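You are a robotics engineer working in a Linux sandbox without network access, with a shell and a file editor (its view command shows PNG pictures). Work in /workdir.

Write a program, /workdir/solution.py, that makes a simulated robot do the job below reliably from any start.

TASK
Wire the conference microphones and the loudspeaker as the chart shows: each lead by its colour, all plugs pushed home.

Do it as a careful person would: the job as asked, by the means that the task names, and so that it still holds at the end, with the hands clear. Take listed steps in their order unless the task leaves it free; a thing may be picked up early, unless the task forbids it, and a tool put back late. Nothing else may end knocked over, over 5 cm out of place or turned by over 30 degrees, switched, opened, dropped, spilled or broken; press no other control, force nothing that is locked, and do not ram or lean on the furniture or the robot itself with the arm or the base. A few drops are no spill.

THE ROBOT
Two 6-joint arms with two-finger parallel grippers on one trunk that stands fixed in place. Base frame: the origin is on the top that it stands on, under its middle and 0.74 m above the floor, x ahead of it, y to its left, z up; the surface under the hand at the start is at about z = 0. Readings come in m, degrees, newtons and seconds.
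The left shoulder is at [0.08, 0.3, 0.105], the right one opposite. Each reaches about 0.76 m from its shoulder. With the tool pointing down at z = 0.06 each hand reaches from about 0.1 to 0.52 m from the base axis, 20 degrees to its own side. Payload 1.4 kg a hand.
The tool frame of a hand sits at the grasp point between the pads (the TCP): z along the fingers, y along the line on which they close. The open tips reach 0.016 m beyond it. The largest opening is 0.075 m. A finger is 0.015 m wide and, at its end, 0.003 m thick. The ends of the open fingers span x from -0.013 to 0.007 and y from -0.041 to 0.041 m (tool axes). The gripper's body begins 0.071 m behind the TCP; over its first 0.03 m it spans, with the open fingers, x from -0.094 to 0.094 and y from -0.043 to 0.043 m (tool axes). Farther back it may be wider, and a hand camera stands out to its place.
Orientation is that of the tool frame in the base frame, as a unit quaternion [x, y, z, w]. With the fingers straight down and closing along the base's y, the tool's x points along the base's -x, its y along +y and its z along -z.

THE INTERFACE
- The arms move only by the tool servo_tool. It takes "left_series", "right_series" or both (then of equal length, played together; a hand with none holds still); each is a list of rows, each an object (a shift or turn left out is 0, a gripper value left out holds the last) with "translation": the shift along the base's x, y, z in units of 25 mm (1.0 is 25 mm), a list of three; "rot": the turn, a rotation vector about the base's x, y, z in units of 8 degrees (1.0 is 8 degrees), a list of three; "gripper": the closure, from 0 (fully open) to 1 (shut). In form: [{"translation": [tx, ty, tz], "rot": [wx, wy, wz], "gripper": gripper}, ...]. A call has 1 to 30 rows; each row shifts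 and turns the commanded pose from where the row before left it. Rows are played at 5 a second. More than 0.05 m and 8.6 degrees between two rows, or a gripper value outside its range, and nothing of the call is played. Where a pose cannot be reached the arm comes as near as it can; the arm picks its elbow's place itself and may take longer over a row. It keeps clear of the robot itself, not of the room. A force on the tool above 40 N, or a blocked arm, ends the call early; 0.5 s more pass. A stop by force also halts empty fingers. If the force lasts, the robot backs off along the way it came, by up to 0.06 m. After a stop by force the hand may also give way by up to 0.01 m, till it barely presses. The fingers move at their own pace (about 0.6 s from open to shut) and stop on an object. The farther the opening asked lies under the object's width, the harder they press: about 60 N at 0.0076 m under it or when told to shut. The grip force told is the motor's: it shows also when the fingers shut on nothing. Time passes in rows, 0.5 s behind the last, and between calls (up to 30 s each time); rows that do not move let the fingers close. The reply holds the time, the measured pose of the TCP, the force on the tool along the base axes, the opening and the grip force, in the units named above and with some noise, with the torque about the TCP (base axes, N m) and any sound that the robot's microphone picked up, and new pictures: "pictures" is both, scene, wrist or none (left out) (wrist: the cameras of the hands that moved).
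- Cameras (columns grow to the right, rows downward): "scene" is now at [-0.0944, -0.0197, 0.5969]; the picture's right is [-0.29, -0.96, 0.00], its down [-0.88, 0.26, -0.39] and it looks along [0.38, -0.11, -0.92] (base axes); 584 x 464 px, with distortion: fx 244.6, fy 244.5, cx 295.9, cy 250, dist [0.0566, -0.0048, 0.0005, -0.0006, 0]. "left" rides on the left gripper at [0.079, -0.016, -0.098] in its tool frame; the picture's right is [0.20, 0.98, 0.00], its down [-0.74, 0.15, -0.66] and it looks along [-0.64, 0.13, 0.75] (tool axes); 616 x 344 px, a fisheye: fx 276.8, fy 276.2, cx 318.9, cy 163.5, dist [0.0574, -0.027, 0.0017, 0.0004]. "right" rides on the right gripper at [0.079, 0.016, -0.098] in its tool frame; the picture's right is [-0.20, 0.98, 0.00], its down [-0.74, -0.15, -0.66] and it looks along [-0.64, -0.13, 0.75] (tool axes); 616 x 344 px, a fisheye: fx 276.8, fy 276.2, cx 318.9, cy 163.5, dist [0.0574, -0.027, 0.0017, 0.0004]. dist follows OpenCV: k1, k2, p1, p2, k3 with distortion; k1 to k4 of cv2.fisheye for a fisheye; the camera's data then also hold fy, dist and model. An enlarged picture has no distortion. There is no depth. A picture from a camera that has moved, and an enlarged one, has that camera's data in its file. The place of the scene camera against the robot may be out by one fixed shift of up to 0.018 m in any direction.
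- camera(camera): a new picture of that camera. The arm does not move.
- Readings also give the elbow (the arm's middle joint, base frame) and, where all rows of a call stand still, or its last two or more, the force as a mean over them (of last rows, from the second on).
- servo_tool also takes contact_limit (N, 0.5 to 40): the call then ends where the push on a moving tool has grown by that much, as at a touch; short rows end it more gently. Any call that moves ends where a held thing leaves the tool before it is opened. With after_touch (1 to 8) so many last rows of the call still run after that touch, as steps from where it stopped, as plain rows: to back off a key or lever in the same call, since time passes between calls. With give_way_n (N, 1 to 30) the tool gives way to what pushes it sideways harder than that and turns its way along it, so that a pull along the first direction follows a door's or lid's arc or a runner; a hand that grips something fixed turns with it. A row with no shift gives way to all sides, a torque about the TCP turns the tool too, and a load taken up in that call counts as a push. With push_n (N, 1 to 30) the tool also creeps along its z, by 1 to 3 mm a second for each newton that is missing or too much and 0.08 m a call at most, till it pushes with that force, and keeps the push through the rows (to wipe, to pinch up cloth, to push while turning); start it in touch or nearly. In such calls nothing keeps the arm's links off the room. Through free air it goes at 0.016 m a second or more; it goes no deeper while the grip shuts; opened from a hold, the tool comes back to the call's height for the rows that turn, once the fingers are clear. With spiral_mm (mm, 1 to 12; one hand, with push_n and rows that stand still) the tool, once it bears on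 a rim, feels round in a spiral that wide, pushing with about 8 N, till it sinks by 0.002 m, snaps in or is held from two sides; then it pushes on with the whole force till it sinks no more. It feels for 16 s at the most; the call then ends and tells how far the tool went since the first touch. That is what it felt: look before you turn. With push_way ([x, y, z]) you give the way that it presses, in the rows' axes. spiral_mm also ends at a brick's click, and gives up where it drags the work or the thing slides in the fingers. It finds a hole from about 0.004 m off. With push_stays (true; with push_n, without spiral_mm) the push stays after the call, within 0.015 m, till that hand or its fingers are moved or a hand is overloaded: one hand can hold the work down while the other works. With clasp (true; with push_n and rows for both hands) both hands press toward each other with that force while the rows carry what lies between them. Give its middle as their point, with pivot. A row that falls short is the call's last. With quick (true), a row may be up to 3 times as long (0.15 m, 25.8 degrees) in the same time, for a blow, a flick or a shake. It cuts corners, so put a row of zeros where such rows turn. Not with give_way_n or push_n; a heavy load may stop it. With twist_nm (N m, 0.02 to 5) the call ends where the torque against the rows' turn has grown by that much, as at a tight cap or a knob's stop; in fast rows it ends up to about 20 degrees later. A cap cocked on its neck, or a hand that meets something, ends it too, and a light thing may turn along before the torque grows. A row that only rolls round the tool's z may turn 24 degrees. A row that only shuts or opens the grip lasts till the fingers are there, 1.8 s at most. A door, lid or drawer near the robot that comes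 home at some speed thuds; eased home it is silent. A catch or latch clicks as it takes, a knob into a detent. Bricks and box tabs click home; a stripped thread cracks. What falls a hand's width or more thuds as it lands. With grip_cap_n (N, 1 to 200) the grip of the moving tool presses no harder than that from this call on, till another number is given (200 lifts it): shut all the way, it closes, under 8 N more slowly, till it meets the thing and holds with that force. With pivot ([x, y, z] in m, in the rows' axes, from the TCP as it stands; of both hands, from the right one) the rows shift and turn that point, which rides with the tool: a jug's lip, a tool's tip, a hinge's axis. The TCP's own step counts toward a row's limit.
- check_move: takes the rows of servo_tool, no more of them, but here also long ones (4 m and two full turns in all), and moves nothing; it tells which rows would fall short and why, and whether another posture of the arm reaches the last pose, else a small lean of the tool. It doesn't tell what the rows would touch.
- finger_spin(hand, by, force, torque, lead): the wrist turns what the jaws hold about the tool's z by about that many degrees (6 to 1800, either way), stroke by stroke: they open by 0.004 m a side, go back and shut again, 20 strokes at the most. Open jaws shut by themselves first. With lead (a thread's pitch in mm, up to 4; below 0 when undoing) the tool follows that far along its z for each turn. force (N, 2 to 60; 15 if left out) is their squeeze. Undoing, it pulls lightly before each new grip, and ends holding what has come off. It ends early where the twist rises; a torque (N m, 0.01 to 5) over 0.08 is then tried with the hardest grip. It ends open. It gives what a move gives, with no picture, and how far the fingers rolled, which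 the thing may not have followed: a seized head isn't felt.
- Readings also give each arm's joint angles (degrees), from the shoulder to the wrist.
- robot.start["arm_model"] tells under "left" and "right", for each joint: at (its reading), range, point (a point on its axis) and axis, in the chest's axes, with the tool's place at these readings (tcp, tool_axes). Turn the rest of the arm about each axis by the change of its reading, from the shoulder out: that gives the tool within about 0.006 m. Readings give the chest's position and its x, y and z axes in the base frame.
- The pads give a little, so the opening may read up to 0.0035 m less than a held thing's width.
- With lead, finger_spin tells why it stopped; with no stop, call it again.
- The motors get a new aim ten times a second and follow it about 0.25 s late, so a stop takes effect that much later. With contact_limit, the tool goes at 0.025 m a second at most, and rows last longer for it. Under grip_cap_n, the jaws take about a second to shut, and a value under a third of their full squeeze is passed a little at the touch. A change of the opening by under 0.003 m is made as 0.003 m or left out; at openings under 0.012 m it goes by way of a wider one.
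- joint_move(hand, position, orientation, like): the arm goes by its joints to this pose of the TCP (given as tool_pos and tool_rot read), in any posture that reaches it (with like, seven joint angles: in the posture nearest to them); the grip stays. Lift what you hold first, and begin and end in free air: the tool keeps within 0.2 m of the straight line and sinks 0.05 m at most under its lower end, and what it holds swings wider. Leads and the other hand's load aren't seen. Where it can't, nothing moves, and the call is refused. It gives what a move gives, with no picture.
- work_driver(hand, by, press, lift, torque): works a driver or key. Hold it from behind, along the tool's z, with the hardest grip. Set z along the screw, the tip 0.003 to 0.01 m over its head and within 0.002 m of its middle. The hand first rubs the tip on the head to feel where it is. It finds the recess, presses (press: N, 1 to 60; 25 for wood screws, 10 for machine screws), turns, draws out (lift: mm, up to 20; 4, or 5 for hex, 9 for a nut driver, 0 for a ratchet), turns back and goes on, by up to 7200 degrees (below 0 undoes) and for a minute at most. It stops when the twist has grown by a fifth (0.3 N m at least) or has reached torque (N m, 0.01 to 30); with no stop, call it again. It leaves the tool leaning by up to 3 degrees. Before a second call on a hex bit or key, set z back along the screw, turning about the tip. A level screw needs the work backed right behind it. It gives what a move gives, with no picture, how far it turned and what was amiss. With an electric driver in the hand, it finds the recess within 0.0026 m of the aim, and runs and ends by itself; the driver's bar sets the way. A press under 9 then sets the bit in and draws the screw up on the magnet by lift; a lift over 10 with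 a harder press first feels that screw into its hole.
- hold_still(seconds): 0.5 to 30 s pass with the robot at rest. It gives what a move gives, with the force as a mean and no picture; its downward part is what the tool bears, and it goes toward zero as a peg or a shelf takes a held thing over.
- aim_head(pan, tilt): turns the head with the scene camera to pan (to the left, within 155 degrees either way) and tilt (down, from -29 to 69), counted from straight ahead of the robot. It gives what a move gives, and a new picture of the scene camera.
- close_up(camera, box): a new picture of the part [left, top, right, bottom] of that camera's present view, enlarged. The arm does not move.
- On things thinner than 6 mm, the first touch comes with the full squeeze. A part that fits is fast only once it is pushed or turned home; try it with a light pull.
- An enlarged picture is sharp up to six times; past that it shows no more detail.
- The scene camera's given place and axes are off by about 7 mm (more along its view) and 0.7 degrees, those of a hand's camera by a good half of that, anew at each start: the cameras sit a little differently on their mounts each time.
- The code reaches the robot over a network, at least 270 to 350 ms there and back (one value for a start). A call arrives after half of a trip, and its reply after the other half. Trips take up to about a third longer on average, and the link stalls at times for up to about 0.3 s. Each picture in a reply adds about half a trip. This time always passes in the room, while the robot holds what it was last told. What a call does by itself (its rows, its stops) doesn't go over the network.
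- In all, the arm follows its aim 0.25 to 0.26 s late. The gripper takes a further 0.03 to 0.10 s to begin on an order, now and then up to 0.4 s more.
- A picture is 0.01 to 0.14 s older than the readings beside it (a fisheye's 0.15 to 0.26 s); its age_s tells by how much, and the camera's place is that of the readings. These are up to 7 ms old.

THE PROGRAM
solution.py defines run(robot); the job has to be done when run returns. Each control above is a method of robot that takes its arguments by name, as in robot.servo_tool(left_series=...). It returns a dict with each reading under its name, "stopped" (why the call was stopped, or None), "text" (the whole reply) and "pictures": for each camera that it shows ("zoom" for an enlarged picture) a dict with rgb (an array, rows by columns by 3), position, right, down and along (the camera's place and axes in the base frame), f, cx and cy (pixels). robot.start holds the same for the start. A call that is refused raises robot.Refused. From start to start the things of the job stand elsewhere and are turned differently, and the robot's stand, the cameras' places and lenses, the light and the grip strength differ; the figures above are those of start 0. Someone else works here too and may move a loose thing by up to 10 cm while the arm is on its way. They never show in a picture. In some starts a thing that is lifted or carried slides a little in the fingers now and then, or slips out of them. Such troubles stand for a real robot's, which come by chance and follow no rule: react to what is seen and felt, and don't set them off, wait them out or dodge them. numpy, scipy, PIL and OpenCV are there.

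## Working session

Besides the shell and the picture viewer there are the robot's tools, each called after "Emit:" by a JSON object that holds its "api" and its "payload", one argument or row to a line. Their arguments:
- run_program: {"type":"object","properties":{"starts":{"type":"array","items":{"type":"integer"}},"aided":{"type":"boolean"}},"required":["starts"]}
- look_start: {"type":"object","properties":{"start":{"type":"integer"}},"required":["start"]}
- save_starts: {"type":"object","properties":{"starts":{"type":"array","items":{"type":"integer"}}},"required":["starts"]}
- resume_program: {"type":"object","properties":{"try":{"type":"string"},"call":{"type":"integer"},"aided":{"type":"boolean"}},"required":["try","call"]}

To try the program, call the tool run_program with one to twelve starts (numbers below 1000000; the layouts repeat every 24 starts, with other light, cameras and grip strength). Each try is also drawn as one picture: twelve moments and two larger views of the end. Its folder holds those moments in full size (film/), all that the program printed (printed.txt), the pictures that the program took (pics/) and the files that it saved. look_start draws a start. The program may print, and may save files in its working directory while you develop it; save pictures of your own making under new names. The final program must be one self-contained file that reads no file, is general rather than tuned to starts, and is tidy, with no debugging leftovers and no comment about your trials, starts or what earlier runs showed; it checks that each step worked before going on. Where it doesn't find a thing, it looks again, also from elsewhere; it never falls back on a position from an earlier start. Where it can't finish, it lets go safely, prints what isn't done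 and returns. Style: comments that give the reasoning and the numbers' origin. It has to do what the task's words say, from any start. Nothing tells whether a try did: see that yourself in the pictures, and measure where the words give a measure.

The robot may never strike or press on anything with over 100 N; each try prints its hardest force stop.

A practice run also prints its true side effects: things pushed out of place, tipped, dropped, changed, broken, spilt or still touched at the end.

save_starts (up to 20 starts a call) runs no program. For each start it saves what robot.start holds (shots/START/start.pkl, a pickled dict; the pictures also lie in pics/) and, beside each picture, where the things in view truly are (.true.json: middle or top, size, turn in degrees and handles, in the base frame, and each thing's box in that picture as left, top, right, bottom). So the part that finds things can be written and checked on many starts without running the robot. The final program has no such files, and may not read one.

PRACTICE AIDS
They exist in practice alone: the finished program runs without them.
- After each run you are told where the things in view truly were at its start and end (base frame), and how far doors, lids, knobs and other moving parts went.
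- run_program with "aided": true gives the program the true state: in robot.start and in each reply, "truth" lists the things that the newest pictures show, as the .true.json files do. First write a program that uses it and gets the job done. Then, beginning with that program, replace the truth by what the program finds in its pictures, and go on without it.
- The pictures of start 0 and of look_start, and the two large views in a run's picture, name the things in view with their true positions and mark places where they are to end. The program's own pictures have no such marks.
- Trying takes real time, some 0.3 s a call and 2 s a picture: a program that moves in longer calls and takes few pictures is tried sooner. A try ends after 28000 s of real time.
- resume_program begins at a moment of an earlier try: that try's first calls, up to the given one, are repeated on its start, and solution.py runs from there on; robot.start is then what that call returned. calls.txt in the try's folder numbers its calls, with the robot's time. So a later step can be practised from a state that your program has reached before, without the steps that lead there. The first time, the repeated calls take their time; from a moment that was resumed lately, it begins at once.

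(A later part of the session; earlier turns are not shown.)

```bash
cd /workdir && cat src/85_hands.py
```

```text
# ------------------------------------------------------------------------------------------------
# Handling a plug
# ------------------------------------------------------------------------------------------------

# What the shut jaws read on each part, in mm: across the plug's y, across its z, and how far a
# reading may be from that.  The pads give by about a millimetre.
FLAT_WIDTHS = {"body": (16.0, 14.1, 1.6), "nose": (10.5, 7.0, 1.6), "boot": (7.0, 7.0, 4.0)}
ROUND_WIDTHS = {"body": (13.2, 13.2, 1.3), "nose": (5.2, 5.2, 1.6), "boot": (7.0, 7.0, 4.0)}
FULL_SQUEEZE = 7.6 * MM  # the jaws press hardest when told to shut this far beyond what they hold


def turned_like(pose, other, angles):
    """A plug's pose, rolled by that one of some angles which brings it nearest to another."""
    options = pose @ turn(X, np.array(angles) * DEG)
    return options[(options[:, :3, :3] * other[:3, :3]).sum((1, 2)).argmax()]


def squared(held, angles):
    """A plug's pose in the tool frame after the jaws have centred it and squared it up."""
    pitch = np.arctan2(-held[Z, X], held[X, X])
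    return turned_like(shift(held[X, 3], 0, held[Z, 3]) @ turn(Y, pitch), held, angles)


class Hands:
    def __init__(self, rig, bench):
        self.rig, self.bench = rig, bench
        self.plug = None  # the shape that is being handled
        self.anchor = None  # where its cable is fast, if the other end is in
        self.held = {}  # hand -> the plug's pose in its tool frame
        self.engaged = set()  # the hands whose fingers are round the plug, open or shut
        self.mismatch = dict.fromkeys(HANDS, np.zeros(3))  # how far off a hand finds the other
        self.bias = dict.fromkeys(HANDS, np.zeros(3))  # and what the head camera has shown

    # -- moving ----------------------------------------------------------------------------------

    def fold(self, hand):
        """Lift a hand from where it starts and fold the arm, before anything is known of the room."""
        rig = self.rig
        tool, q = rig.tool(hand), rig.joints(hand)
        out = length(tool[:2, 3] - ARM_BASE[hand][:2])
        rig.visit(hand, [rest_joints(q[0], out, min(tool[Z, 3] + 0.06, 0.3), 12 * DEG),
                         rest_joints(q[0], out, 0.3, 40 * DEG), rest_joints()])

    def calibrate(self, hand):
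        """Find how the camera sits on a hand, against one background after another."""
        rig = self.rig
        for pitch, yaw in ((58, 0), (72, 0), (50, 0), (85, 0), (65, 20), (65, -20)):
            rig.visit(hand, [rest_joints(yaw * DEG, 0.24, 0.37, pitch * DEG)], opening=FULL_OPENING)
            backdrop = hand_view(rig, hand, 0.27, 0.07)
            sightings = []
            for opening in (0.04, 0.012):
                opening = rig.grip(hand, opening)
                view = hand_view(rig, hand, 0.27, 0.07)
                sightings.append((view, rig.tool(hand), opening, fingertip_pixels(view, backdrop)))
            rig.grip(hand, FULL_OPENING)
            fix = None if any(s[-1] is None for s in sightings) else fit_mount(sightings)
            if fix is not None:
                rig.mount[hand] = fix @ rig.mount[hand]
                rig.visit(hand, [rest_joints()])
                return
        raise Setback(f"the {hand} camera does not show its fingertips")

    def tails(self, tools):
        """Where the cable leaves those plugs that are fast, with the hands at some tool poses."""
        tails = [place(tools[hand] @ self.held[hand], TAIL) for hand in tools if hand in self.held]
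        return tails if self.anchor is None else [*tails, self.anchor]

    def travel(self, goals, opening=None):
        """Go to joint angles (by hand) on a free way; with a plug, slowly and within its cable."""
        rig = self.rig
        now = {hand: rig.joints(hand) for hand in HANDS}
        carrying = any(hand in self.held for hand in goals)

        def by_hand(postures):
            return dict(zip(goals, np.swapaxes(postures, 0, 1)))

        def room(postures):
            q = now | by_hand(postures)
            balls = {hand: rig.balls(hand, q[hand]) for hand in HANDS}
            tools = {hand: tool_pose(hand, q[hand]) for hand in HANDS}
            tails, gaps = self.tails(tools), [ball_clearance(*balls.values())]
            for hand in goals:
                gaps += [self.bench.clearance(balls[hand]), foot_clearance(tools[hand])]
                if carrying and len(tails) == 2:  # the cable must not get caught behind the camera
                    gaps += [self.plug.leash + 0.04 - length(np.subtract(*tails)),
                             line_clearance(tools[hand], *tails) + 0.02]
            return np.min(gaps, 0)

        start, goal = (np.array([each[hand] for hand in goals]) for each in (now, goals))
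        if np.abs(goal - start).max() > 1.5 * DEG:
            rig.follow(by_hand(plan_route(start, goal, room, 0.015 if carrying else 0.03)), opening)

    def move(self, hand, tool, opening=None):
        self.travel({hand: nearest_joints(hand, tool)}, opening)

    def rest(self, hand):
        self.travel({hand: rest_joints()})

    def lay_out(self, hand, tools, is_caught):
        """Lift a lead clear of all others and lay it out straight, by way of some tool poses.

        The fingers first sway away from the cable, or they would scoop it up as they lean forward.
        A cable that `is_caught` behind a finger's root falls out when they sway the other way.
        """
        rig = self.rig
        top, *stops = joints_for(hand, tools)
        upright, *turning = plan_turn_about(self.bench, hand, rig.joints(hand), top,
                                            (-75, 30) if is_caught else (50,))
        self.travel({hand: upright})
        rig.visit(hand, turning, 0.02)
        self.travel({hand: top})
        rig.call("hold_still", seconds=2)  # for the lead to stop swinging
        rig.visit(hand, stops, 0.015)

    # -- gripping --------------------------------------------------------------------------------

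    def look_at_plug(self, hand, guess, reach=0.012, enough=0.7, rolls=(0,)):
        """The plug's fit in a hand's camera, when it may be `reach` from a guess."""
        view, covers = hand_view(self.rig, hand, 0.3 + 5 * reach, 0.15), self.rig.finger_solids(hand)
        fits = [seek_plug(view, self.plug, guess @ turn(X, roll * DEG), covers, reach, enough)
                for roll in rolls]
        fit = max(fits, key=lambda fit: fit.support + 0.02 * (fit is fits[0]))
        return fit if gap(fit.pose, guess)[0] < reach + 0.025 else Fit(guess, 0.0)

    def check_sight(self, hand, fit):
        if fit.support < 0.4:
            raise Setback(f"the {hand} camera does not show the {self.plug.colour} plug")
        return fit

    def find(self, hand, guess, hold, enough=0.7, rolls=(0,)):
        """Stand off from a grasp and find the plug.  A finger may hide it: then the hand steps aside."""
        tool = guess @ hold @ STAND_OFF
        self.move(hand, tool, LOOK_OPENING)
        fit = self.look_at_plug(hand, guess, 0.035, enough, rolls)
        for aside in np.copysign(0.025, (inverse(tool) @ fit.pose)[Y, 3]) * np.array([1, -1]):
            if fit.support < enough - 0.15:
                self.rig.glide(hand, tool @ shift(y=aside))
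                fit = max(fit, self.look_at_plug(hand, guess, 0.035, enough, rolls),
                          key=lambda fit: fit.merit(guess))
        return self.check_sight(hand, fit)

    def track(self, hand, before):
        """Look again after a short move.

        A poor fit, as with the cable right behind the plug, is mostly wrong in size and thus in
        distance.  That is therefore weighed against what the fit before has said.
        """
        fit = self.check_sight(hand, self.look_at_plug(hand, before.pose))
        eye = (self.rig.tool(hand) @ self.rig.mount[hand])[:3, 3]
        ray = fit.pose[:3, 3] - eye
        doubt = 0.8 * ramp(before.support - fit.support, 0.03, 0.2)
        pose = shift(*doubt * ray * (length(before.pose[:3, 3] - eye) / length(ray) - 1)) @ fit.pose
        if np.any(np.greater(gap(before.pose, pose), (0.03, 40 * DEG))):
            raise Setback(f"the plug has moved away from the {hand} hand")
        return Fit(pose, max(fit.support, before.support - 0.04))

    def close_in(self, hand, seen, hold, opening):
        """Steer the open jaws round a plug that was `seen` from afar; gives its pose."""
        rig = self.rig
        self.engaged.add(hand)
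        fit = Fit(seen.pose, seen.support - 0.15)
        for back, play in ((0.02, (5 * MM, 0.11 * opening, 6 * MM)), (0, (2 * MM, 3 * MM, 2 * MM))):
            for patience in (0.8, 1, 1.25, 1.5):
                if patience > 1:  # a fingertip that touches something would stick there
                    rig.glide(hand, fit.pose @ hold @ shift(z=-back - 8 * MM))
                rig.glide(hand, fit.pose @ hold @ shift(z=-back), opening=opening)
                fit = self.track(hand, fit)
                miss = inverse(rig.tool(hand) @ TIPS) @ fit.pose @ hold @ shift(z=-back) @ TIPS
                miss = max(*np.abs(miss[:3, 3]) / play, length(to_vector(miss)[3:]) / (6 * DEG))
                if miss < patience:
                    break
            if miss > 2.2:
                raise Setback(f"the {hand} hand does not get to the plug")
        return fit.pose

    def take(self, hand, pose, part):
        """Shut the jaws on a part of the plug; their opening shows which way round it is.

        They are told to shut no further than gives their full squeeze.  Should the plug's body slip
        out, they do not crush the cable that follows it.
        """
        rig = self.rig
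        held = inverse(rig.tool(hand)) @ pose
        *widths, leeway = (ROUND_WIDTHS if self.plug.is_round else FLAT_WIDTHS)[part]
        width = rig.grip(hand, max(min(widths) * MM - FULL_SQUEEZE, 0)) / MM
        off = np.abs(width - np.array(widths))
        if off.min() > leeway:
            raise Setback(f"the {hand} hand shut on {width:.1f} mm, not on a plug's {part}")
        self.hold(hand, squared(held, [90 * k for k in range(4) if off[k % 2] == off.min()]))

    def hold(self, hand, held):
        self.held[hand] = held
        axis = place(held, grid(np.linspace(-0.03, self.plug.tip - 0.005, 7), 0, 0))
        self.rig.load[hand] = np.c_[axis, np.full(len(axis), PLUG_RADIUS)]

    def check_grip(self, hand):
        if hand not in self.held or not self.rig.grips(hand):
            raise Setback(f"the {hand} hand no longer holds the {self.plug.colour} plug")

    def check_hold(self, hand, view):
        """Follow a plug that has slid in the jaws: along the pads, or turning between them.

        Its own cable, or a glint, can draw a fit aside, so the pose from the time of the grip is
        kept unless another one fits clearly better.
        """
        self.check_grip(hand)
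        tool, covers = self.rig.tool(hand), self.rig.finger_solids(hand)
        pose = tool @ self.held[hand]
        fit = fit_outline(view, self.plug, pose, (0.01, 0.1, 0.01, 0.01, 0.01, 0.01), 0, covers,
                          axes=tool)
        if fit.support < 0.85:
            pads = tool @ shift(z=0.01)
            turned = pads @ turn(Y, np.array([0, -15, 15, -30, 30]) * DEG) @ inverse(pads) @ pose
            slid = locate(view, self.plug, turned, (2, 0.1, 2, 0.01, 2, 0.01), 0.009, covers, tool)
            if slid.support > max(fit.support + 0.1, 0.6):
                fit = slid
                self.hold(hand, inverse(tool) @ slid.pose)
        if fit.support < 0.3:
            raise Setback(f"the {self.plug.colour} plug is no longer in place in the fingers")

    def let_go(self, hand, distance=0.06):
        """Open the jaws and draw them back along the fingers, on which nothing can catch."""
        rig = self.rig
        if rig.opening(hand) < NEAR_OPENING - 10 * MM:
            rig.grip(hand, NEAR_OPENING)
        self.held.pop(hand, None)
        self.engaged.discard(hand)
        rig.load[hand] = NO_LOAD
        path = joints_for(hand, rig.tool(hand) @ shift(z=-np.arange(0.01, distance + MM, 0.01)))
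        steps = np.abs(np.diff(path, axis=0, prepend=path[:1])).max(1)
        path = path[np.maximum.accumulate(steps) < 8 * DEG]  # a wrist swayed far would swing round
        with suppress(Setback):  # the way on is planned from wherever the hand gets to
            rig.follow({hand: np.clip(path, JOINT_LOW, JOINT_HIGH)})

    def clear(self, hand):
        if hand in self.engaged:
            self.let_go(hand)
        self.rest(hand)

    def lay_down(self, hand, near):
        rig, other = self.rig, OTHER[hand]
        tool = plan_lay_down(self.bench.beside(rig.balls(other)), hand, self.plug, self.held[hand],
                             near, *self.tails({other: rig.tool(other)}))
        self.move(hand, shift(z=0.03) @ tool)
        rig.glide(hand, tool, 0.005)
        self.let_go(hand)

    def pick(self, pick, plan):
        """Pick up a plug.  If from close by it proves to lie otherwise, `plan` makes a new pick."""
        rig, hand = self.rig, pick.hand
        rolls = (0,) if self.plug.is_round else (0, 90)  # the head camera cannot tell these apart
        expected, error = pick.pose[:3, 3], self.bias[hand]
        for _ in range(3):
            seen = self.find(hand, shift(*error) @ pick.pose, pick.grasp, 0.8, rolls)
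            error = (seen.pose[:3, 3] - expected) * [1, 1, 0]
            if gap(seen.pose, pick.pose)[1] < 16 * DEG:
                break
            pose = shift(*expected - seen.pose[:3, 3]) @ seen.pose
            pose[Z, 3] -= min(place(pose, self.plug.corners)[:, Z].min(), 0)
            pick = plan(hand, pose)
            if pick.cost == np.inf:
                raise Setback(f"the {hand} hand cannot get at the {self.plug.colour} plug")
        seen = self.close_in(hand, seen, off_table(self.plug, seen.pose, pick.grasp), pick.opening)
        self.take(hand, seen, pick.part)
        error = (seen[:3, 3] - expected) * [1, 1, 0]
        if length(error) < 0.045:  # else somebody has moved the plug
            self.bench.correct(0.25 * error)  # the head camera and this arm share the blame
            self.bias[hand] = 0.5 * error
        rig.glide(hand, shift(z=0.05) @ rig.tool(hand))
        return pick.part

    def pass_to(self, taker, part, plan):
        """One hand takes the plug from the other; `plan` gives the meeting for the giver's grasp."""
        rig, giver = self.rig, OTHER[taker]

        def meet():
            self.check_grip(giver)
            meeting = plan(inverse(self.held[giver]))
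            if meeting.cost == np.inf:
                raise Setback("the hands cannot meet")
            held = turned_like(self.held[giver], inverse(meeting.grasps[giver]), self.plug.alike)
            self.move(giver, meeting.pose @ inverse(held))
            pose = rig.tool(giver) @ held
            self.plug.jaws = rig.finger_solids(giver, inverse(held))
            try:
                seen = self.find(taker, shift(*self.mismatch[taker]) @ pose, meeting.grasps[taker])
                seen = self.close_in(taker, seen, meeting.grasps[taker], SNUG_OPENING)
            finally:
                self.plug.jaws = ()
            self.take(taker, seen, part)
            # A grip on the nose leaves no doubt which way round the body is, and thus how wide.
            if part == "body" and gap(rig.tool(taker) @ self.held[taker], seen)[1] > 45 * DEG:
                raise Setback(f"the cable has got between the {taker} hand's jaws")
            error = 0.8 * (seen - pose)[:3, 3]
            self.mismatch = {taker: error, giver: -error}

        def recover():
            self.clear(taker)
            self.check_grip(giver)
            with suppress(Setback):  # a plug that is held by its nose may be hidden by the fingers
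                self.check_hold(giver, hand_view(rig, giver, 0.45, 0.15))
            self.bench.vary()

        persist(meet, recover=recover)
        self.let_go(giver)
```

```bash
cd /workdir && cat src/00_head.py src/20_rig.py
```

```text
"""Wire the conference set as its chart shows.

The plugs lie flat on the table and have to go into their sockets nose down, their wide side
running from front to back.  A hand that has picked a plug off the table cannot hold it so without
its wrist meeting the goosenecks.  So each plug is re-gripped in the air:

    1. the hand that will plug it in (the worker) picks it up from above;
    2. the other hand (the helper) takes it by the nose and gives it a quarter turn;
    3. the worker takes it again from behind, by its wide faces;
    4. the worker comes at the socket from the front, pushes the plug home and tests it.

The arms' readings are off by millimetres and degrees, and a socket leaves half a millimetre of
play.  The head camera therefore only says roughly where things are.  Each grip and each insertion
is steered by the hand's own camera, which sees the fingers and the goal in one picture.

Lengths are in metres, angles in radians, poses are 4 x 4 matrices in the base frame.
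"""
import itertools
from collections import Counter
from contextlib import suppress
from copy import copy
from dataclasses import dataclass, replace
from functools import partial, reduce

import cv2
import numpy as np
from scipy import ndimage
from scipy.optimize import least_squares
from scipy.sparse.csgraph import dijkstra
from scipy.spatial import ConvexHull, cKDTree
from scipy.spatial.transform import Rotation

MM = 1e-3
DEG = np.pi / 180
X, Y, Z = 0, 1, 2
UP = np.array([0.0, 0.0, 1.0])
HANDS = ("left", "right")
OTHER = {"left": "right", "right": "left"}
RANDOM = np.random.default_rng(0)


class Setback(Exception):
    """A step did not work; the caller tidies up and tries again."""


def persist(step, *arguments, tries=3, recover=lambda: None):
    """Try a step till it works, but only so often."""
    for _ in range(tries - 1):
        with suppress(Setback):
            return step(*arguments)
        recover()
    return step(*arguments)


# ------------------------------------------------------------------------------------------------
# Poses.  Where it makes sense these take arrays, so that many poses are worked out at once.
# ------------------------------------------------------------------------------------------------

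def turn(axis, angle):
    """A turn about the X, Y or Z axis."""
    pose = np.tile(np.eye(4), np.shape(angle) + (1, 1))
    i, j = (axis + 1) % 3, (axis + 2) % 3
    pose[..., i, i] = pose[..., j, j] = np.cos(angle)
    pose[..., j, i] = np.sin(angle)
    pose[..., i, j] = -np.sin(angle)
    return pose


def shift(x=0.0, y=0.0, z=0.0):
    vector = np.stack(np.broadcast_arrays(x, y, z), -1)
    pose = np.tile(np.eye(4), vector.shape[:-1] + (1, 1))
    pose[..., :3, 3] = vector
    return pose


def inverse(pose):
    return np.linalg.inv(pose)


def place(pose, points):
    """Points given in the frame `pose`, in the frame that `pose` is given in."""
    points = np.asarray(points, float)
    if points.ndim == 1:
        return pose[..., :3, :3] @ points + pose[..., :3, 3]
    return points @ np.swapaxes(pose[..., :3, :3], -1, -2) + pose[..., None, :3, 3]


def from_vector(vector):
    """The pose for six numbers: a shift and a rotation vector."""
    pose = shift(*vector[:3])
    pose[:3, :3] = Rotation.from_rotvec(vector[3:]).as_matrix()
    return pose


def to_vector(pose):
    return np.r_[pose[:3, 3], Rotation.from_matrix(pose[:3, :3]).as_rotvec()]


def gap(pose, other):
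    """The distance and the angle between two poses."""
    vector = to_vector(inverse(pose) @ other)
    return length(vector[:3]), length(vector[3:])


def heading(pose):
    """Which way a pose's x axis points, seen from above."""
    return np.arctan2(pose[..., Y, X], pose[..., X, X])


def wrap(angle):
    return (angle + np.pi) % (2 * np.pi) - np.pi


def length(vectors):
    return np.linalg.norm(vectors, axis=-1)


def ramp(value, low, high):
    """0 at `low`, 1 at `high`, level beyond them."""
    return np.clip((value - low) / (high - low), 0, 1)


def choices(*values):
    """All combinations of some values, as one array for each."""
    return np.array(list(itertools.product(*values)), float).T


def grid(xs, ys, zs):
    """All points with these coordinates; a single number adds no dimension."""
    return np.squeeze(np.stack(np.meshgrid(xs, ys, zs, indexing="ij"), -1))
# ------------------------------------------------------------------------------------------------
# Driving the arms
# ------------------------------------------------------------------------------------------------

FULL_OPENING = 0.075
ROW_SHIFT, ROW_TURN = 0.025, 8 * DEG  # the units of servo_tool's rows
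LONGEST_ROW = (0.048, 8.4 * DEG)
# Measured on the arms: a sliding joint trails its command by this much, through friction ...
JOINT_LAG = np.array([0.45, 1.35, 1.05, 1.05, 1.25, 0.75]) * DEG
# ... and a blocked one presses with this many N m for each radian that the command lies ahead.
JOINT_STIFFNESS = np.array([80, 80, 80, 10, 10, 10])


class Rig:
    """The robot with its latest readings, and the joint angles that each arm was last told."""

    def __init__(self, robot):
        self.robot = robot
        self.reading = robot.start
        self.cameras = dict(robot.start["pictures"])
        self.told = {hand: self.joints(hand) for hand in HANDS}
        self.snaps = self.pops = 0  # how often a plug has been heard to go home, and to come out
        self.lag = dict.fromkeys(HANDS, JOINT_LAG)
        self.load = {hand: NO_LOAD for hand in HANDS}  # balls in the tool frame
        self.mount = {hand: inverse(self.tool(hand)) @ View(self.cameras[hand]).pose
                      for hand in HANDS}  # the hand cameras' poses in their tool frames

    def call(self, control, **arguments):
        try:
            reply = getattr(self.robot, control)(**arguments)
        except self.robot.Refused as refusal:
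            raise Setback(f"{control} was refused: {refusal}") from refusal
        if "left_tool_pos" in reply:
            self.reading = reply
        self.cameras.update(reply["pictures"])
        heard = str(reply.get("heard"))
        self.snaps += "snap" in heard or "click" in heard
        self.pops += "pop" in heard
        return reply

    def tool(self, hand):
        pose = shift(*self.reading[hand + "_tool_pos"])
        pose[:3, :3] = Rotation.from_quat(self.reading[hand + "_tool_rot"]).as_matrix()
        return pose

    def joints(self, hand):
        """Worked out from the tool's pose, which is read more finely than the angles are."""
        return joints_for(hand, self.tool(hand))

    def opening(self, hand):
        return self.reading[hand + "_opening"]

    def grips(self, hand):
        """Whether the jaws squeeze something other than each other."""
        return self.reading[hand + "_finger_force"] > 15 and self.opening(hand) > 2 * MM

    def touches(self, hand):
        """In free air, the joints' friction shows as up to some 8 N."""
        return length(self.reading[hand + "_force"]) > 10

    def balls(self, hand, q=None):
        """An arm's bulk with what it holds, as it stands or at other joint angles."""
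        q = self.joints(hand) if q is None else q
        return arm_balls(hand, q, self.opening(hand), self.load[hand])

    def finger_solids(self, hand, tool=None):
        tool = self.tool(hand) if tool is None else tool
        return [place(tool, finger) for finger in fingers(FINGER_CORNERS, self.opening(hand))]

    def rows(self, hand, commands):
        """servo_tool's rows for joint angles: one for each, or more where it would be too long."""
        poses = [tool_pose(hand, self.told[hand])]
        for q in np.clip(commands, JOINT_LOW, JOINT_HIGH):
            for count in itertools.count(2):
                steps = tool_pose(hand, np.linspace(self.told[hand], q, count))
                if np.all(np.array([gap(a, b) for a, b in zip(steps, steps[1:])]) < LONGEST_ROW):
                    break
            poses += list(steps[1:])
            self.told[hand] = q
        return [{"translation": ((b - a)[:3, 3] / ROW_SHIFT).tolist(),
                 "rot": (to_vector(b @ inverse(a))[3:] / ROW_TURN).tolist()}
                for a, b in zip(poses, poses[1:])]

    def play(self, commands, opening=None):
        """Send joint angles (by hand).

        The robot aims an arm that it has cut short at where it stands.  It does so without telling
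        after a peak of force behind the last row: then a command far ahead no longer presses.
        """
        series = {hand + "_series": self.rows(hand, each) for hand, each in commands.items()}
        count = max(map(len, series.values()))
        for rows in series.values():
            rows += [{"translation": [0, 0, 0]}] * (count - len(rows))
            if opening is not None:
                rows[0]["gripper"] = 1 - opening / FULL_OPENING
        for first in range(0, count, 30):
            reply = self.call("servo_tool", **{name: rows[first:first + 30]
                                               for name, rows in series.items()})
            trouble = reply["stopped"] or " ".join(name for name in reply if "out of reach" in name)
            if trouble:
                self.told.update((hand, self.joints(hand)) for hand in commands)
                raise Setback(trouble)
        for hand in commands:
            if tool_distance(self.told[hand], self.joints(hand)) > 0.08 and not self.touches(hand):
                self.told[hand] = self.joints(hand)

    def ways(self, hand, path):
        """Which way (-1, 0, 1) each joint turns in each step of a path."""
        steps = np.diff(np.vstack([self.joints(hand), path]), axis=0)
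        return np.where(np.abs(steps) > 0.01 * DEG, np.sign(steps), 0)

    def follow(self, paths, opening=None):
        """Move through free air along paths of joint angles (by hand), a row for each step.

        Each joint's command leads by its lag.  At the end the lead is taken back: the joint stays
        where friction holds it, without creeping on.  What is then still missing corrects the lag,
        and the record of what the arm was told, which drifts as the rows add up.
        """
        ways = {hand: self.ways(hand, path) for hand, path in paths.items()}
        leading = {hand: paths[hand] + ways[hand] * self.lag[hand] for hand in paths}
        self.play({hand: [*q, q[-1], q[-1], paths[hand][-1]] for hand, q in leading.items()}, opening)
        for hand, path in paths.items():
            missing = (path[-1] - self.joints(hand)) * (not self.touches(hand))
            self.told[hand] = self.told[hand] - 0.4 * np.clip(missing, -2 * DEG, 2 * DEG)
            lag = self.lag[hand] + 0.4 * ways[hand][-1] * np.clip(missing, -0.3 * DEG, 0.3 * DEG)
            self.lag[hand] = np.clip(lag, 0.4 * JOINT_LAG, 1.6 * JOINT_LAG)

    def visit(self, hand, stops, pace=0.03, opening=None):
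        """Go from one set of joint angles to the next, without regard to the room."""
        legs = zip([self.joints(hand), *stops], stops)
        self.follow({hand: np.vstack([joint_line(*leg, pace) for leg in legs])}, opening)

    def glide(self, hand, goal, pace=0.012, opening=None):
        """Take the tool straight to a pose, by `pace` metres a row at most."""
        start = self.tool(hand)
        vector = to_vector(inverse(start) @ tool_pose(hand, nearest_joints(hand, goal)))
        count = int(max(length(vector[:3]) / pace, length(vector[3:]) / (5 * DEG))) + 1
        tools = np.array([start @ from_vector(vector * (k + 1) / count) for k in range(count)])
        self.follow({hand: np.clip(joints_for(hand, tools), JOINT_LOW, JOINT_HIGH)}, opening)

    def grip(self, hand, opening):
        """Open or shut the fingers; gives the opening that they come to."""
        self.play({hand: [self.told[hand]] * 2}, opening)
        return self.opening(hand)

    def stroke(self, hand, tools, point, forces):
        """Move through tool poses, a row for each, while a point on the tool presses with forces."""
        path = joints_for(hand, tools)
        commands = path + self.ways(hand, path) * self.lag[hand]
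        commands += [force_lead(hand, q, point, force) for q, force in zip(path, forces)]
        self.play({hand: [*commands, commands[-1], commands[-1]]})

    def press(self, hand, point, force, like):
        """Press down with a point on the tool, and turn about it till the tool stands `like` a pose.

        The robot takes an arm for blocked once a joint is 14 degrees behind its command, as the
        wrist of a leaning hand soon is.  Pushing a little along the lean takes load off the wrist.
        """
        q, tool = self.joints(hand), self.tool(hand)
        goal = joints_for(hand, shift(*place(tool, point) - place(like, point)) @ like)
        along = np.outer(np.linspace(0, 0.7, 36), tool[:3, Z] * [1, 1, 0])
        options = (goal + self.ways(hand, goal) * self.lag[hand]
                   + force_lead(hand, goal, point, force * (along - UP)))
        strain = np.abs(options - (q + goal) / 2).max(1)
        command = options[np.maximum(strain, 12.5 * DEG).argmin()]
        self.play({hand: [*np.linspace(self.told[hand], command, 4)[1:], command]})

    def relax(self, hand):
        self.play({hand: np.linspace(self.told[hand], self.joints(hand), 3)[1:]})


def force_lead(hand, q, point, force):
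    """How far the joints' commands must lie ahead for a point (tool frame) to exert a force."""
    return force @ jacobian(hand, q, place(tool_pose(hand, q), point))[:3] / JOINT_STIFFNESS


def tool_distance(q, other):
    """How far apart the tool is in two postures of one arm; the two arms are alike."""
    return length((tool_pose("left", q) - tool_pose("left", other))[..., :3, 3])


def joint_line(start, goal, pace, pace_angle=7 * DEG):
    """Even steps from some joint angles (of one arm or of both) to others, without the first."""
    probe = np.linspace(start, goal, 9)
    distance = tool_distance(probe[1:], probe[:-1]).sum(0).max()
    count = int(max(distance / pace, np.abs(goal - start).max() / pace_angle)) + 1
    return np.linspace(start, goal, count + 1)[1:]
```

```bash
cd /workdir && cat src/87_plugging.py src/60_bench.py
```

```text
# ------------------------------------------------------------------------------------------------
# Plugging in
# ------------------------------------------------------------------------------------------------

# The tip comes down a little behind the hole, leaning so that its front corner is lowest, and is
# then drawn toward the robot till it drops in.  (Pushed the other way, the leaning hand would wedge
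# it against the plate.)  The nose's chamfer takes care of some 2.5 mm to either side.
TOUCH_DOWN = 6.5
# For each try: from how far aside the tip comes (mm), how far aside it feels (mm) and how far the
# plug leans (degrees).  The camera shows a plug's lean in the fingers only to within 6 degrees.
SWEEPS = ((45, 0, 9), (30, 0, 5), (-30, 1.5, 13), (0, -1.5, 9))
PUSHES = (20, 25, 32)  # newtons: push fits take up to 24, and the joints' friction swallows up to 8


class Plugging:
    """One plug's way into a socket.  Places are those of its tip in the socket's frame, in mm."""

    def __init__(self, hands, hand, key):
        self.hands, self.rig, self.bench, self.plug = hands, hands.rig, hands.bench, hands.plug
        self.hand, self.key = hand, key
        self.unit = replace(self.bench.units[key[0]])  # as this hand sees it, with its arm's errors
        self.seat = plan_seat(self.bench, hand, self.plug, key, hands.held[hand])
        self.home = (PLUG_FACE - self.plug.tip) / MM
        far_end = ARM_BASE[OTHER[hand]] if hands.anchor is None else hands.anchor
        self.side = -np.sign(place(inverse(self.bench.socket(key)), far_end)[Y])  # free of cable
        self.snaps = self.rig.snaps  # those that had been heard before

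    def tool_for(self, x, y, z, tilt=0):
        return (self.unit.socket(self.key[1]) @ shift(x * MM, y * MM, z * MM) @ turn(Y, tilt * DEG)
                @ shift(z=-self.home * MM) @ self.seat @ inverse(self.hands.held[self.hand]))

    def point(self):
        return place(self.hands.held[self.hand], [self.plug.tip, 0, 0])

    def tip(self):
        frame = inverse(self.unit.socket(self.key[1])) @ self.rig.tool(self.hand)
        return place(frame, self.point()) / MM

    def tilt(self):
        pose = inverse(self.unit.pose) @ self.rig.tool(self.hand) @ self.hands.held[self.hand]
        return -np.arcsin(pose[X, X]) / DEG

    def look(self, first=False):
        """Where the tip is, from one picture that shows both the plug and the unit."""
        rig, hand, unit = self.rig, self.hand, self.unit
        view = hand_view(rig, hand, 0.45, 0.15)
        self.hands.check_hold(hand, view)
        pose = rig.tool(hand) @ self.hands.held[hand]
        covers = [*rig.finger_solids(hand), place(pose, self.plug.body), place(pose, self.plug.nose)]
        guesses = (guesses_round(view, unit.pose, range(-36, 37, 12), (0, -5, 5)) if first
                   else guesses_round(view, unit.pose, (0, -7, 7)))
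        doubt = (20, 20, 20, 4, 4, 4)
        rough = locate(view, unit, guesses, doubt, 0.04 if first else 0.015, covers).pose
        covers += self.bench.plug_bodies(replace(unit, pose=rough))
        fit = fit_outline(view, unit, rough, doubt, 4 * MM, covers)
        if fit.support < 0.45:
            raise Setback(f"the {hand} camera does not show {unit.name}")
        unit.pose = fit.pose
        return self.tip()

    def stroke(self, *stops):
        """Move through stops: (row, x, y, z, tilt, newtons toward the back, newtons upward)."""
        rows, *columns = np.array(stops).T
        x, y, z, tilt, *forces = (np.interp(np.arange(rows[-1]) + 1, rows, each) for each in columns)
        with suppress(Setback):  # the next look shows how far it got
            self.rig.stroke(self.hand, self.tool_for(x, y, z, tilt), self.point(),
                            np.transpose(forces) @ self.unit.pose[:3, [X, Z]].T)

    def press(self, force, tilt):
        with suppress(Setback):  # a blocked arm merely stops pressing
            self.rig.press(self.hand, self.point(), force, self.tool_for(0, 0, 0, tilt))

    def aim(self, aside, tilt):
        """Hover over the socket.  Coming from `aside` wipes a cable that lies there off it."""
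        with suppress(Setback):
            self.rig.glide(self.hand, self.tool_for(-4, aside, 15), 0.008)
        self.rig.glide(self.hand, self.tool_for(TOUCH_DOWN, 0, 10, tilt), 0.008)
        for _ in range(5):
            if np.all(np.abs(self.look() - (TOUCH_DOWN, 0, 6)) < (2.5, 1.5, 6)):
                break
            self.rig.glide(self.hand, self.tool_for(TOUCH_DOWN, 0, 5, tilt), 0.008)

    def feel(self, y, tilt):
        """Feel for the hole along a line."""
        x, _, z = self.tip()
        self.stroke((0, x, y, z, tilt, 0, 0), (4, TOUCH_DOWN, y, -1, tilt, 0, 0),
                    (7, TOUCH_DOWN, y, -2, tilt, 0.5, -3))
        x, aside, z = self.look()
        # Metal on the plate has a friction of nearly 1, so the pull is stronger than the push.
        for pull, push in ((3.5, 3), (5, 1.5)):
            if not self.is_in() and x > -1:
                self.stroke((0, x, aside, -1, tilt, 0, -push), (6, 0, y, -2, tilt, 2 - pull, -push),
                            (16, -7, y, -3, tilt, -pull, -push), (24, -3, y, -5, -tilt / 5, -1, -5))
                x, aside, z = self.look()

    def is_in(self):
        x, y, z = self.tip()
        return z < -2 and np.hypot(x, y) < 10

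    def push_home(self, forces):
        """Straighten the plug, and rock it while pushing: it jams when it is 3 degrees off."""
        x, y, z = self.tip()
        self.stroke((0, x, y, z, self.tilt(), 0, -5), (8, x, y, min(z, self.home + 4), 0, 0, -8))
        for force, tilt in itertools.product(forces, (0, -2, -4, -2, 0, 2, 4, 2)):
            if self.rig.snaps == self.snaps:
                self.press(force, tilt)

    def is_home(self):
        """A plug that has not been heard to snap is pulled: it comes out again unless it is home."""
        self.rig.relax(self.hand)
        if self.rig.snaps > self.snaps:
            return True
        self.withdraw()
        return self.is_deep()

    def is_deep(self):
        return self.look()[Z] < self.home + 2

    def withdraw(self):
        """Pull straight out, more gently than would lift the unit."""
        x, y, z = self.tip()
        self.stroke((0, x, y, z, self.tilt(), 0, 2), (10, x, y, max(z, 0), 0, 0, 2),
                    (14, x, y, 12, 0, 0, 0))
        self.rig.relax(self.hand)

    def lookout(self):
        """The tool pose from which the hand first looks at the unit."""
        return self.tool_for(-50, 30 * self.side, 42)

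    def insert(self):
        for aside, y, lean in SWEEPS:
            # A hand that leans by more than 53 degrees has its camera level with the unit's top.
            spare = 53 - np.arccos(self.hands.held[self.hand][Z, X]) / DEG
            tilt = 0 if self.plug.is_round else -min(lean, spare)
            if not self.is_in():
                self.aim(aside * self.side, tilt / 2)
                with suppress(Setback):
                    self.feel(y, tilt)
            if self.is_in():
                self.push_home(PUSHES)
            if self.is_home():
                return
        raise Setback(f"the {self.plug.colour} plug does not snap into {' '.join(self.key)}")

    def run(self):
        """Put the plug in, push it home and let go of it."""
        self.hands.move(self.hand, self.lookout())
        self.look(first=True)
        try:
            self.insert()
            self.bench.found_home[self.key] = self.rig.pops
        except Setback:
            self.bench.found_home.pop(self.key, None)
            if not self.is_in():  # else it is pushed again later: carrying it off would drag the unit
                raise
        self.bench.plugged[self.key] = self.plug.colour
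        self.hands.let_go(self.hand, RETREAT)

    def push_again(self):
        """Push home a plug that has been gripped in its socket."""
        self.look(first=True)
        self.push_home(PUSHES[:1] if self.is_deep() else PUSHES)
        self.rig.relax(self.hand)
        if self.rig.snaps == self.snaps and not self.is_deep():
            raise Setback(f"the {self.plug.colour} plug does not go home in {' '.join(self.key)}")
        self.bench.found_home[self.key] = self.rig.pops
# ------------------------------------------------------------------------------------------------
# What stands on the table, and ways for the arms between it
# ------------------------------------------------------------------------------------------------

# In a unit's frame: a microphone's gooseneck with its head, as balls, and the loudspeaker's tower.
GOOSENECK = np.array([(77, 0, z, 7) for z in range(5, 120, 16)]
                     + [(72, 0, 135, 7), (66, 0, 152, 7), (56, 0, 178, 16)]) * MM
TOWER = np.array([(32, -52, 0), (92, 52, 110)]) * MM
MAST = np.array([(-0.15, -0.04, 0), (0.01, 0.04, 0.7)])  # carries the head; in the base frame
# A plug that is home, in its socket's frame: nose down, its y toward the front.
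SEATED = shift(z=PLUG_FACE) @ turn(Y, 90 * DEG) @ turn(X, -90 * DEG)


def box(pose, corners):
    """The middle and the half sizes of a box between two corners."""
    low, high = np.asarray(corners)
    return pose @ shift(*(low + high) / 2), (high - low) / 2


class Bench:
    """The things that the arms have to keep clear of."""

    def __init__(self):
        self.units = make_units()
        self.head_fix = np.eye(4)  # the head camera's error, as far as it is known
        self.row = None  # a frame on the table under the middle of the units, x toward the chart
        self.plugged = {}  # (unit, socket) -> colour
        self.rises = {}  # by how much those plugs seem to stand too high
        self.found_home = {}  # those that a hand has found home -> the pops heard till then
        self.leads = dict.fromkeys(COLOURS, np.zeros((0, 3)))  # points on them where they lie about
        self.arms = []  # the balls of arms that stand in the way
        self.whim = 0  # chance in the plans' costs, so that a way that has failed is not tried for ever

    def vary(self):
        self.whim = min(self.whim + 1, 4)

    def beside(self, *arms):
        bench = copy(self)
        bench.arms = list(arms)
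        return bench

    def socket(self, key):
        return self.units[key[0]].socket(key[1])

    def clutter(self, but=None):
        return np.vstack([spots for colour, spots in self.leads.items() if colour != but])

    def plug_bodies(self, unit):
        return [place(unit.socket(socket) @ SEATED, Plug(colour).body)
                for (name, socket), colour in self.plugged.items() if name == unit.name]

    def mark_row(self):
        spots = np.array([unit.pose[:3, 3] for unit in self.units.values()])
        along = np.linalg.svd(spots - spots.mean(0))[2][0]
        along *= np.sign(along @ sum(unit.pose[:3, Y] for unit in self.units.values()))
        self.row = shift(*spots.mean(0)[:2]) @ turn(Z, np.arctan2(-along[X], along[Y]))

    def correct(self, error):
        """Shift all that the head camera has shown, and will show."""
        self.head_fix = shift(*error) @ self.head_fix
        for unit in self.units.values():
            unit.pose = shift(*error) @ unit.pose

    def casings(self):
        return [box(unit.pose, [(UNIT_FRONT, -unit.width / 2, -UNIT_HEIGHT),
                                (UNIT_BACK, unit.width / 2, 0)]) for unit in self.units.values()]

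    def boxes(self):
        chart = box(self.row @ CHART_FOOT, [(0, -0.24, 0), (0.1, 0.25, 0.32)])
        wall = box(self.row, [(0.30, -2, 0), (1, 2, 2)])
        return self.casings() + [box(self.units["SPEAKER"].pose, TOWER), chart, wall,
                                 box(np.eye(4), MAST)]

    def balls(self):
        """The goosenecks, and the plugs that are in, with the upright part of their cables."""
        stub = np.array([(0, 0, z, 11) for z in (12, 30, 48)]) * MM
        groups = [(unit.pose, GOOSENECK) for unit in self.units.values() if "OUT" in unit.sockets]
        groups += [(self.socket(key), stub) for key in self.plugged]
        return (np.vstack([place(pose, balls[:, :3]) for pose, balls in groups]),
                np.concatenate([balls[:, 3] for _, balls in groups]))

    def clearance(self, balls, table=True):
        """The narrowest gap between an arm's balls and the table with all that stands on it."""
        centres, radii = balls
        gaps = table * [centres[..., Z]] + [box_distance(centres, *each) for each in self.boxes()]
        return np.min([(np.min(gaps, 0) - radii).min(-1), ball_clearance(balls, self.balls())]
                      + [ball_clearance(balls, arm) - 0.02 for arm in self.arms], 0)


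def rest_joints(yaw=0.0, out=0.22, height=0.33, pitch=50 * DEG):
    """An arm folded up over its base: above all on the table, and out of the head camera's way."""
    return joints_for("left", shift(*ARM_BASE["left"][:2]) @ turn(Z, yaw) @ shift(out, 0, height)
                      @ turn(Y, np.pi - pitch))


def plan_route(start, goal, room, pace):
    """A path for some arms along which `room` (their joint angles -> metres to spare) stays ample.

    It is the shortest way through some random postures between the two ends and raised arms;
    a leg is only checked once a shortest way would use it.
    """
    ends = np.array([start, goal])
    end_room = room(ends)
    high = rest_joints(out=np.array([0.22, 0.42]))
    for wanted, count, power in ((0.03, 120, 1), (0.02, 200, 1.4), (0.008, 400, 2)):
        def free(q):  # near an end that has little room, less will have to do
            away = tool_distance(q[:, None], ends).mean(-1)
            return room(q) > np.minimum((end_room - 4 * MM + 0.1 * away).min(1), wanted)

        mix = RANDOM.dirichlet([0.6, 0.6, 0.25, 0.25], count * len(start) ** 2)
        nodes = np.tensordot(mix, np.broadcast_arrays(start, goal, *high), 1)
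        nodes[..., 0] = mix[:, :2] @ ends[..., 0] / mix[:, :2].sum(1, keepdims=True)
        nodes += RANDOM.normal(size=nodes.shape) * RANDOM.uniform(0, 20 * DEG, (len(mix), 1, 1))
        nodes = np.vstack([ends, nodes[free(nodes) & (joint_room(nodes).min(-1) > 2 * DEG)][:count]])
        levers = [0.4, 0.4, 0.35, 0.25, 0.2, 0.08]  # of the joints, in metres
        weighted = (nodes * levers).reshape(len(nodes), -1)
        legs = length(weighted[:, None] - weighted) ** power + 0.01  # short legs are oftener free
        for _ in range(count):
            before = dijkstra(legs, indices=1, return_predecessors=True)[1]
            if before[0] < 0:
                break
            path, node = [], 0
            while node != 1:
                a, b = nodes[node], nodes[before[node]]
                if not free(joint_line(a, b, 0.012, 3 * DEG)).all():
                    legs[node, before[node]] = legs[before[node], node] = 0
                    break
                path.append(joint_line(a, b, pace))
                node = before[node]
            else:
                return np.vstack(path)
    raise Setback("there is no free way for the arm")
```

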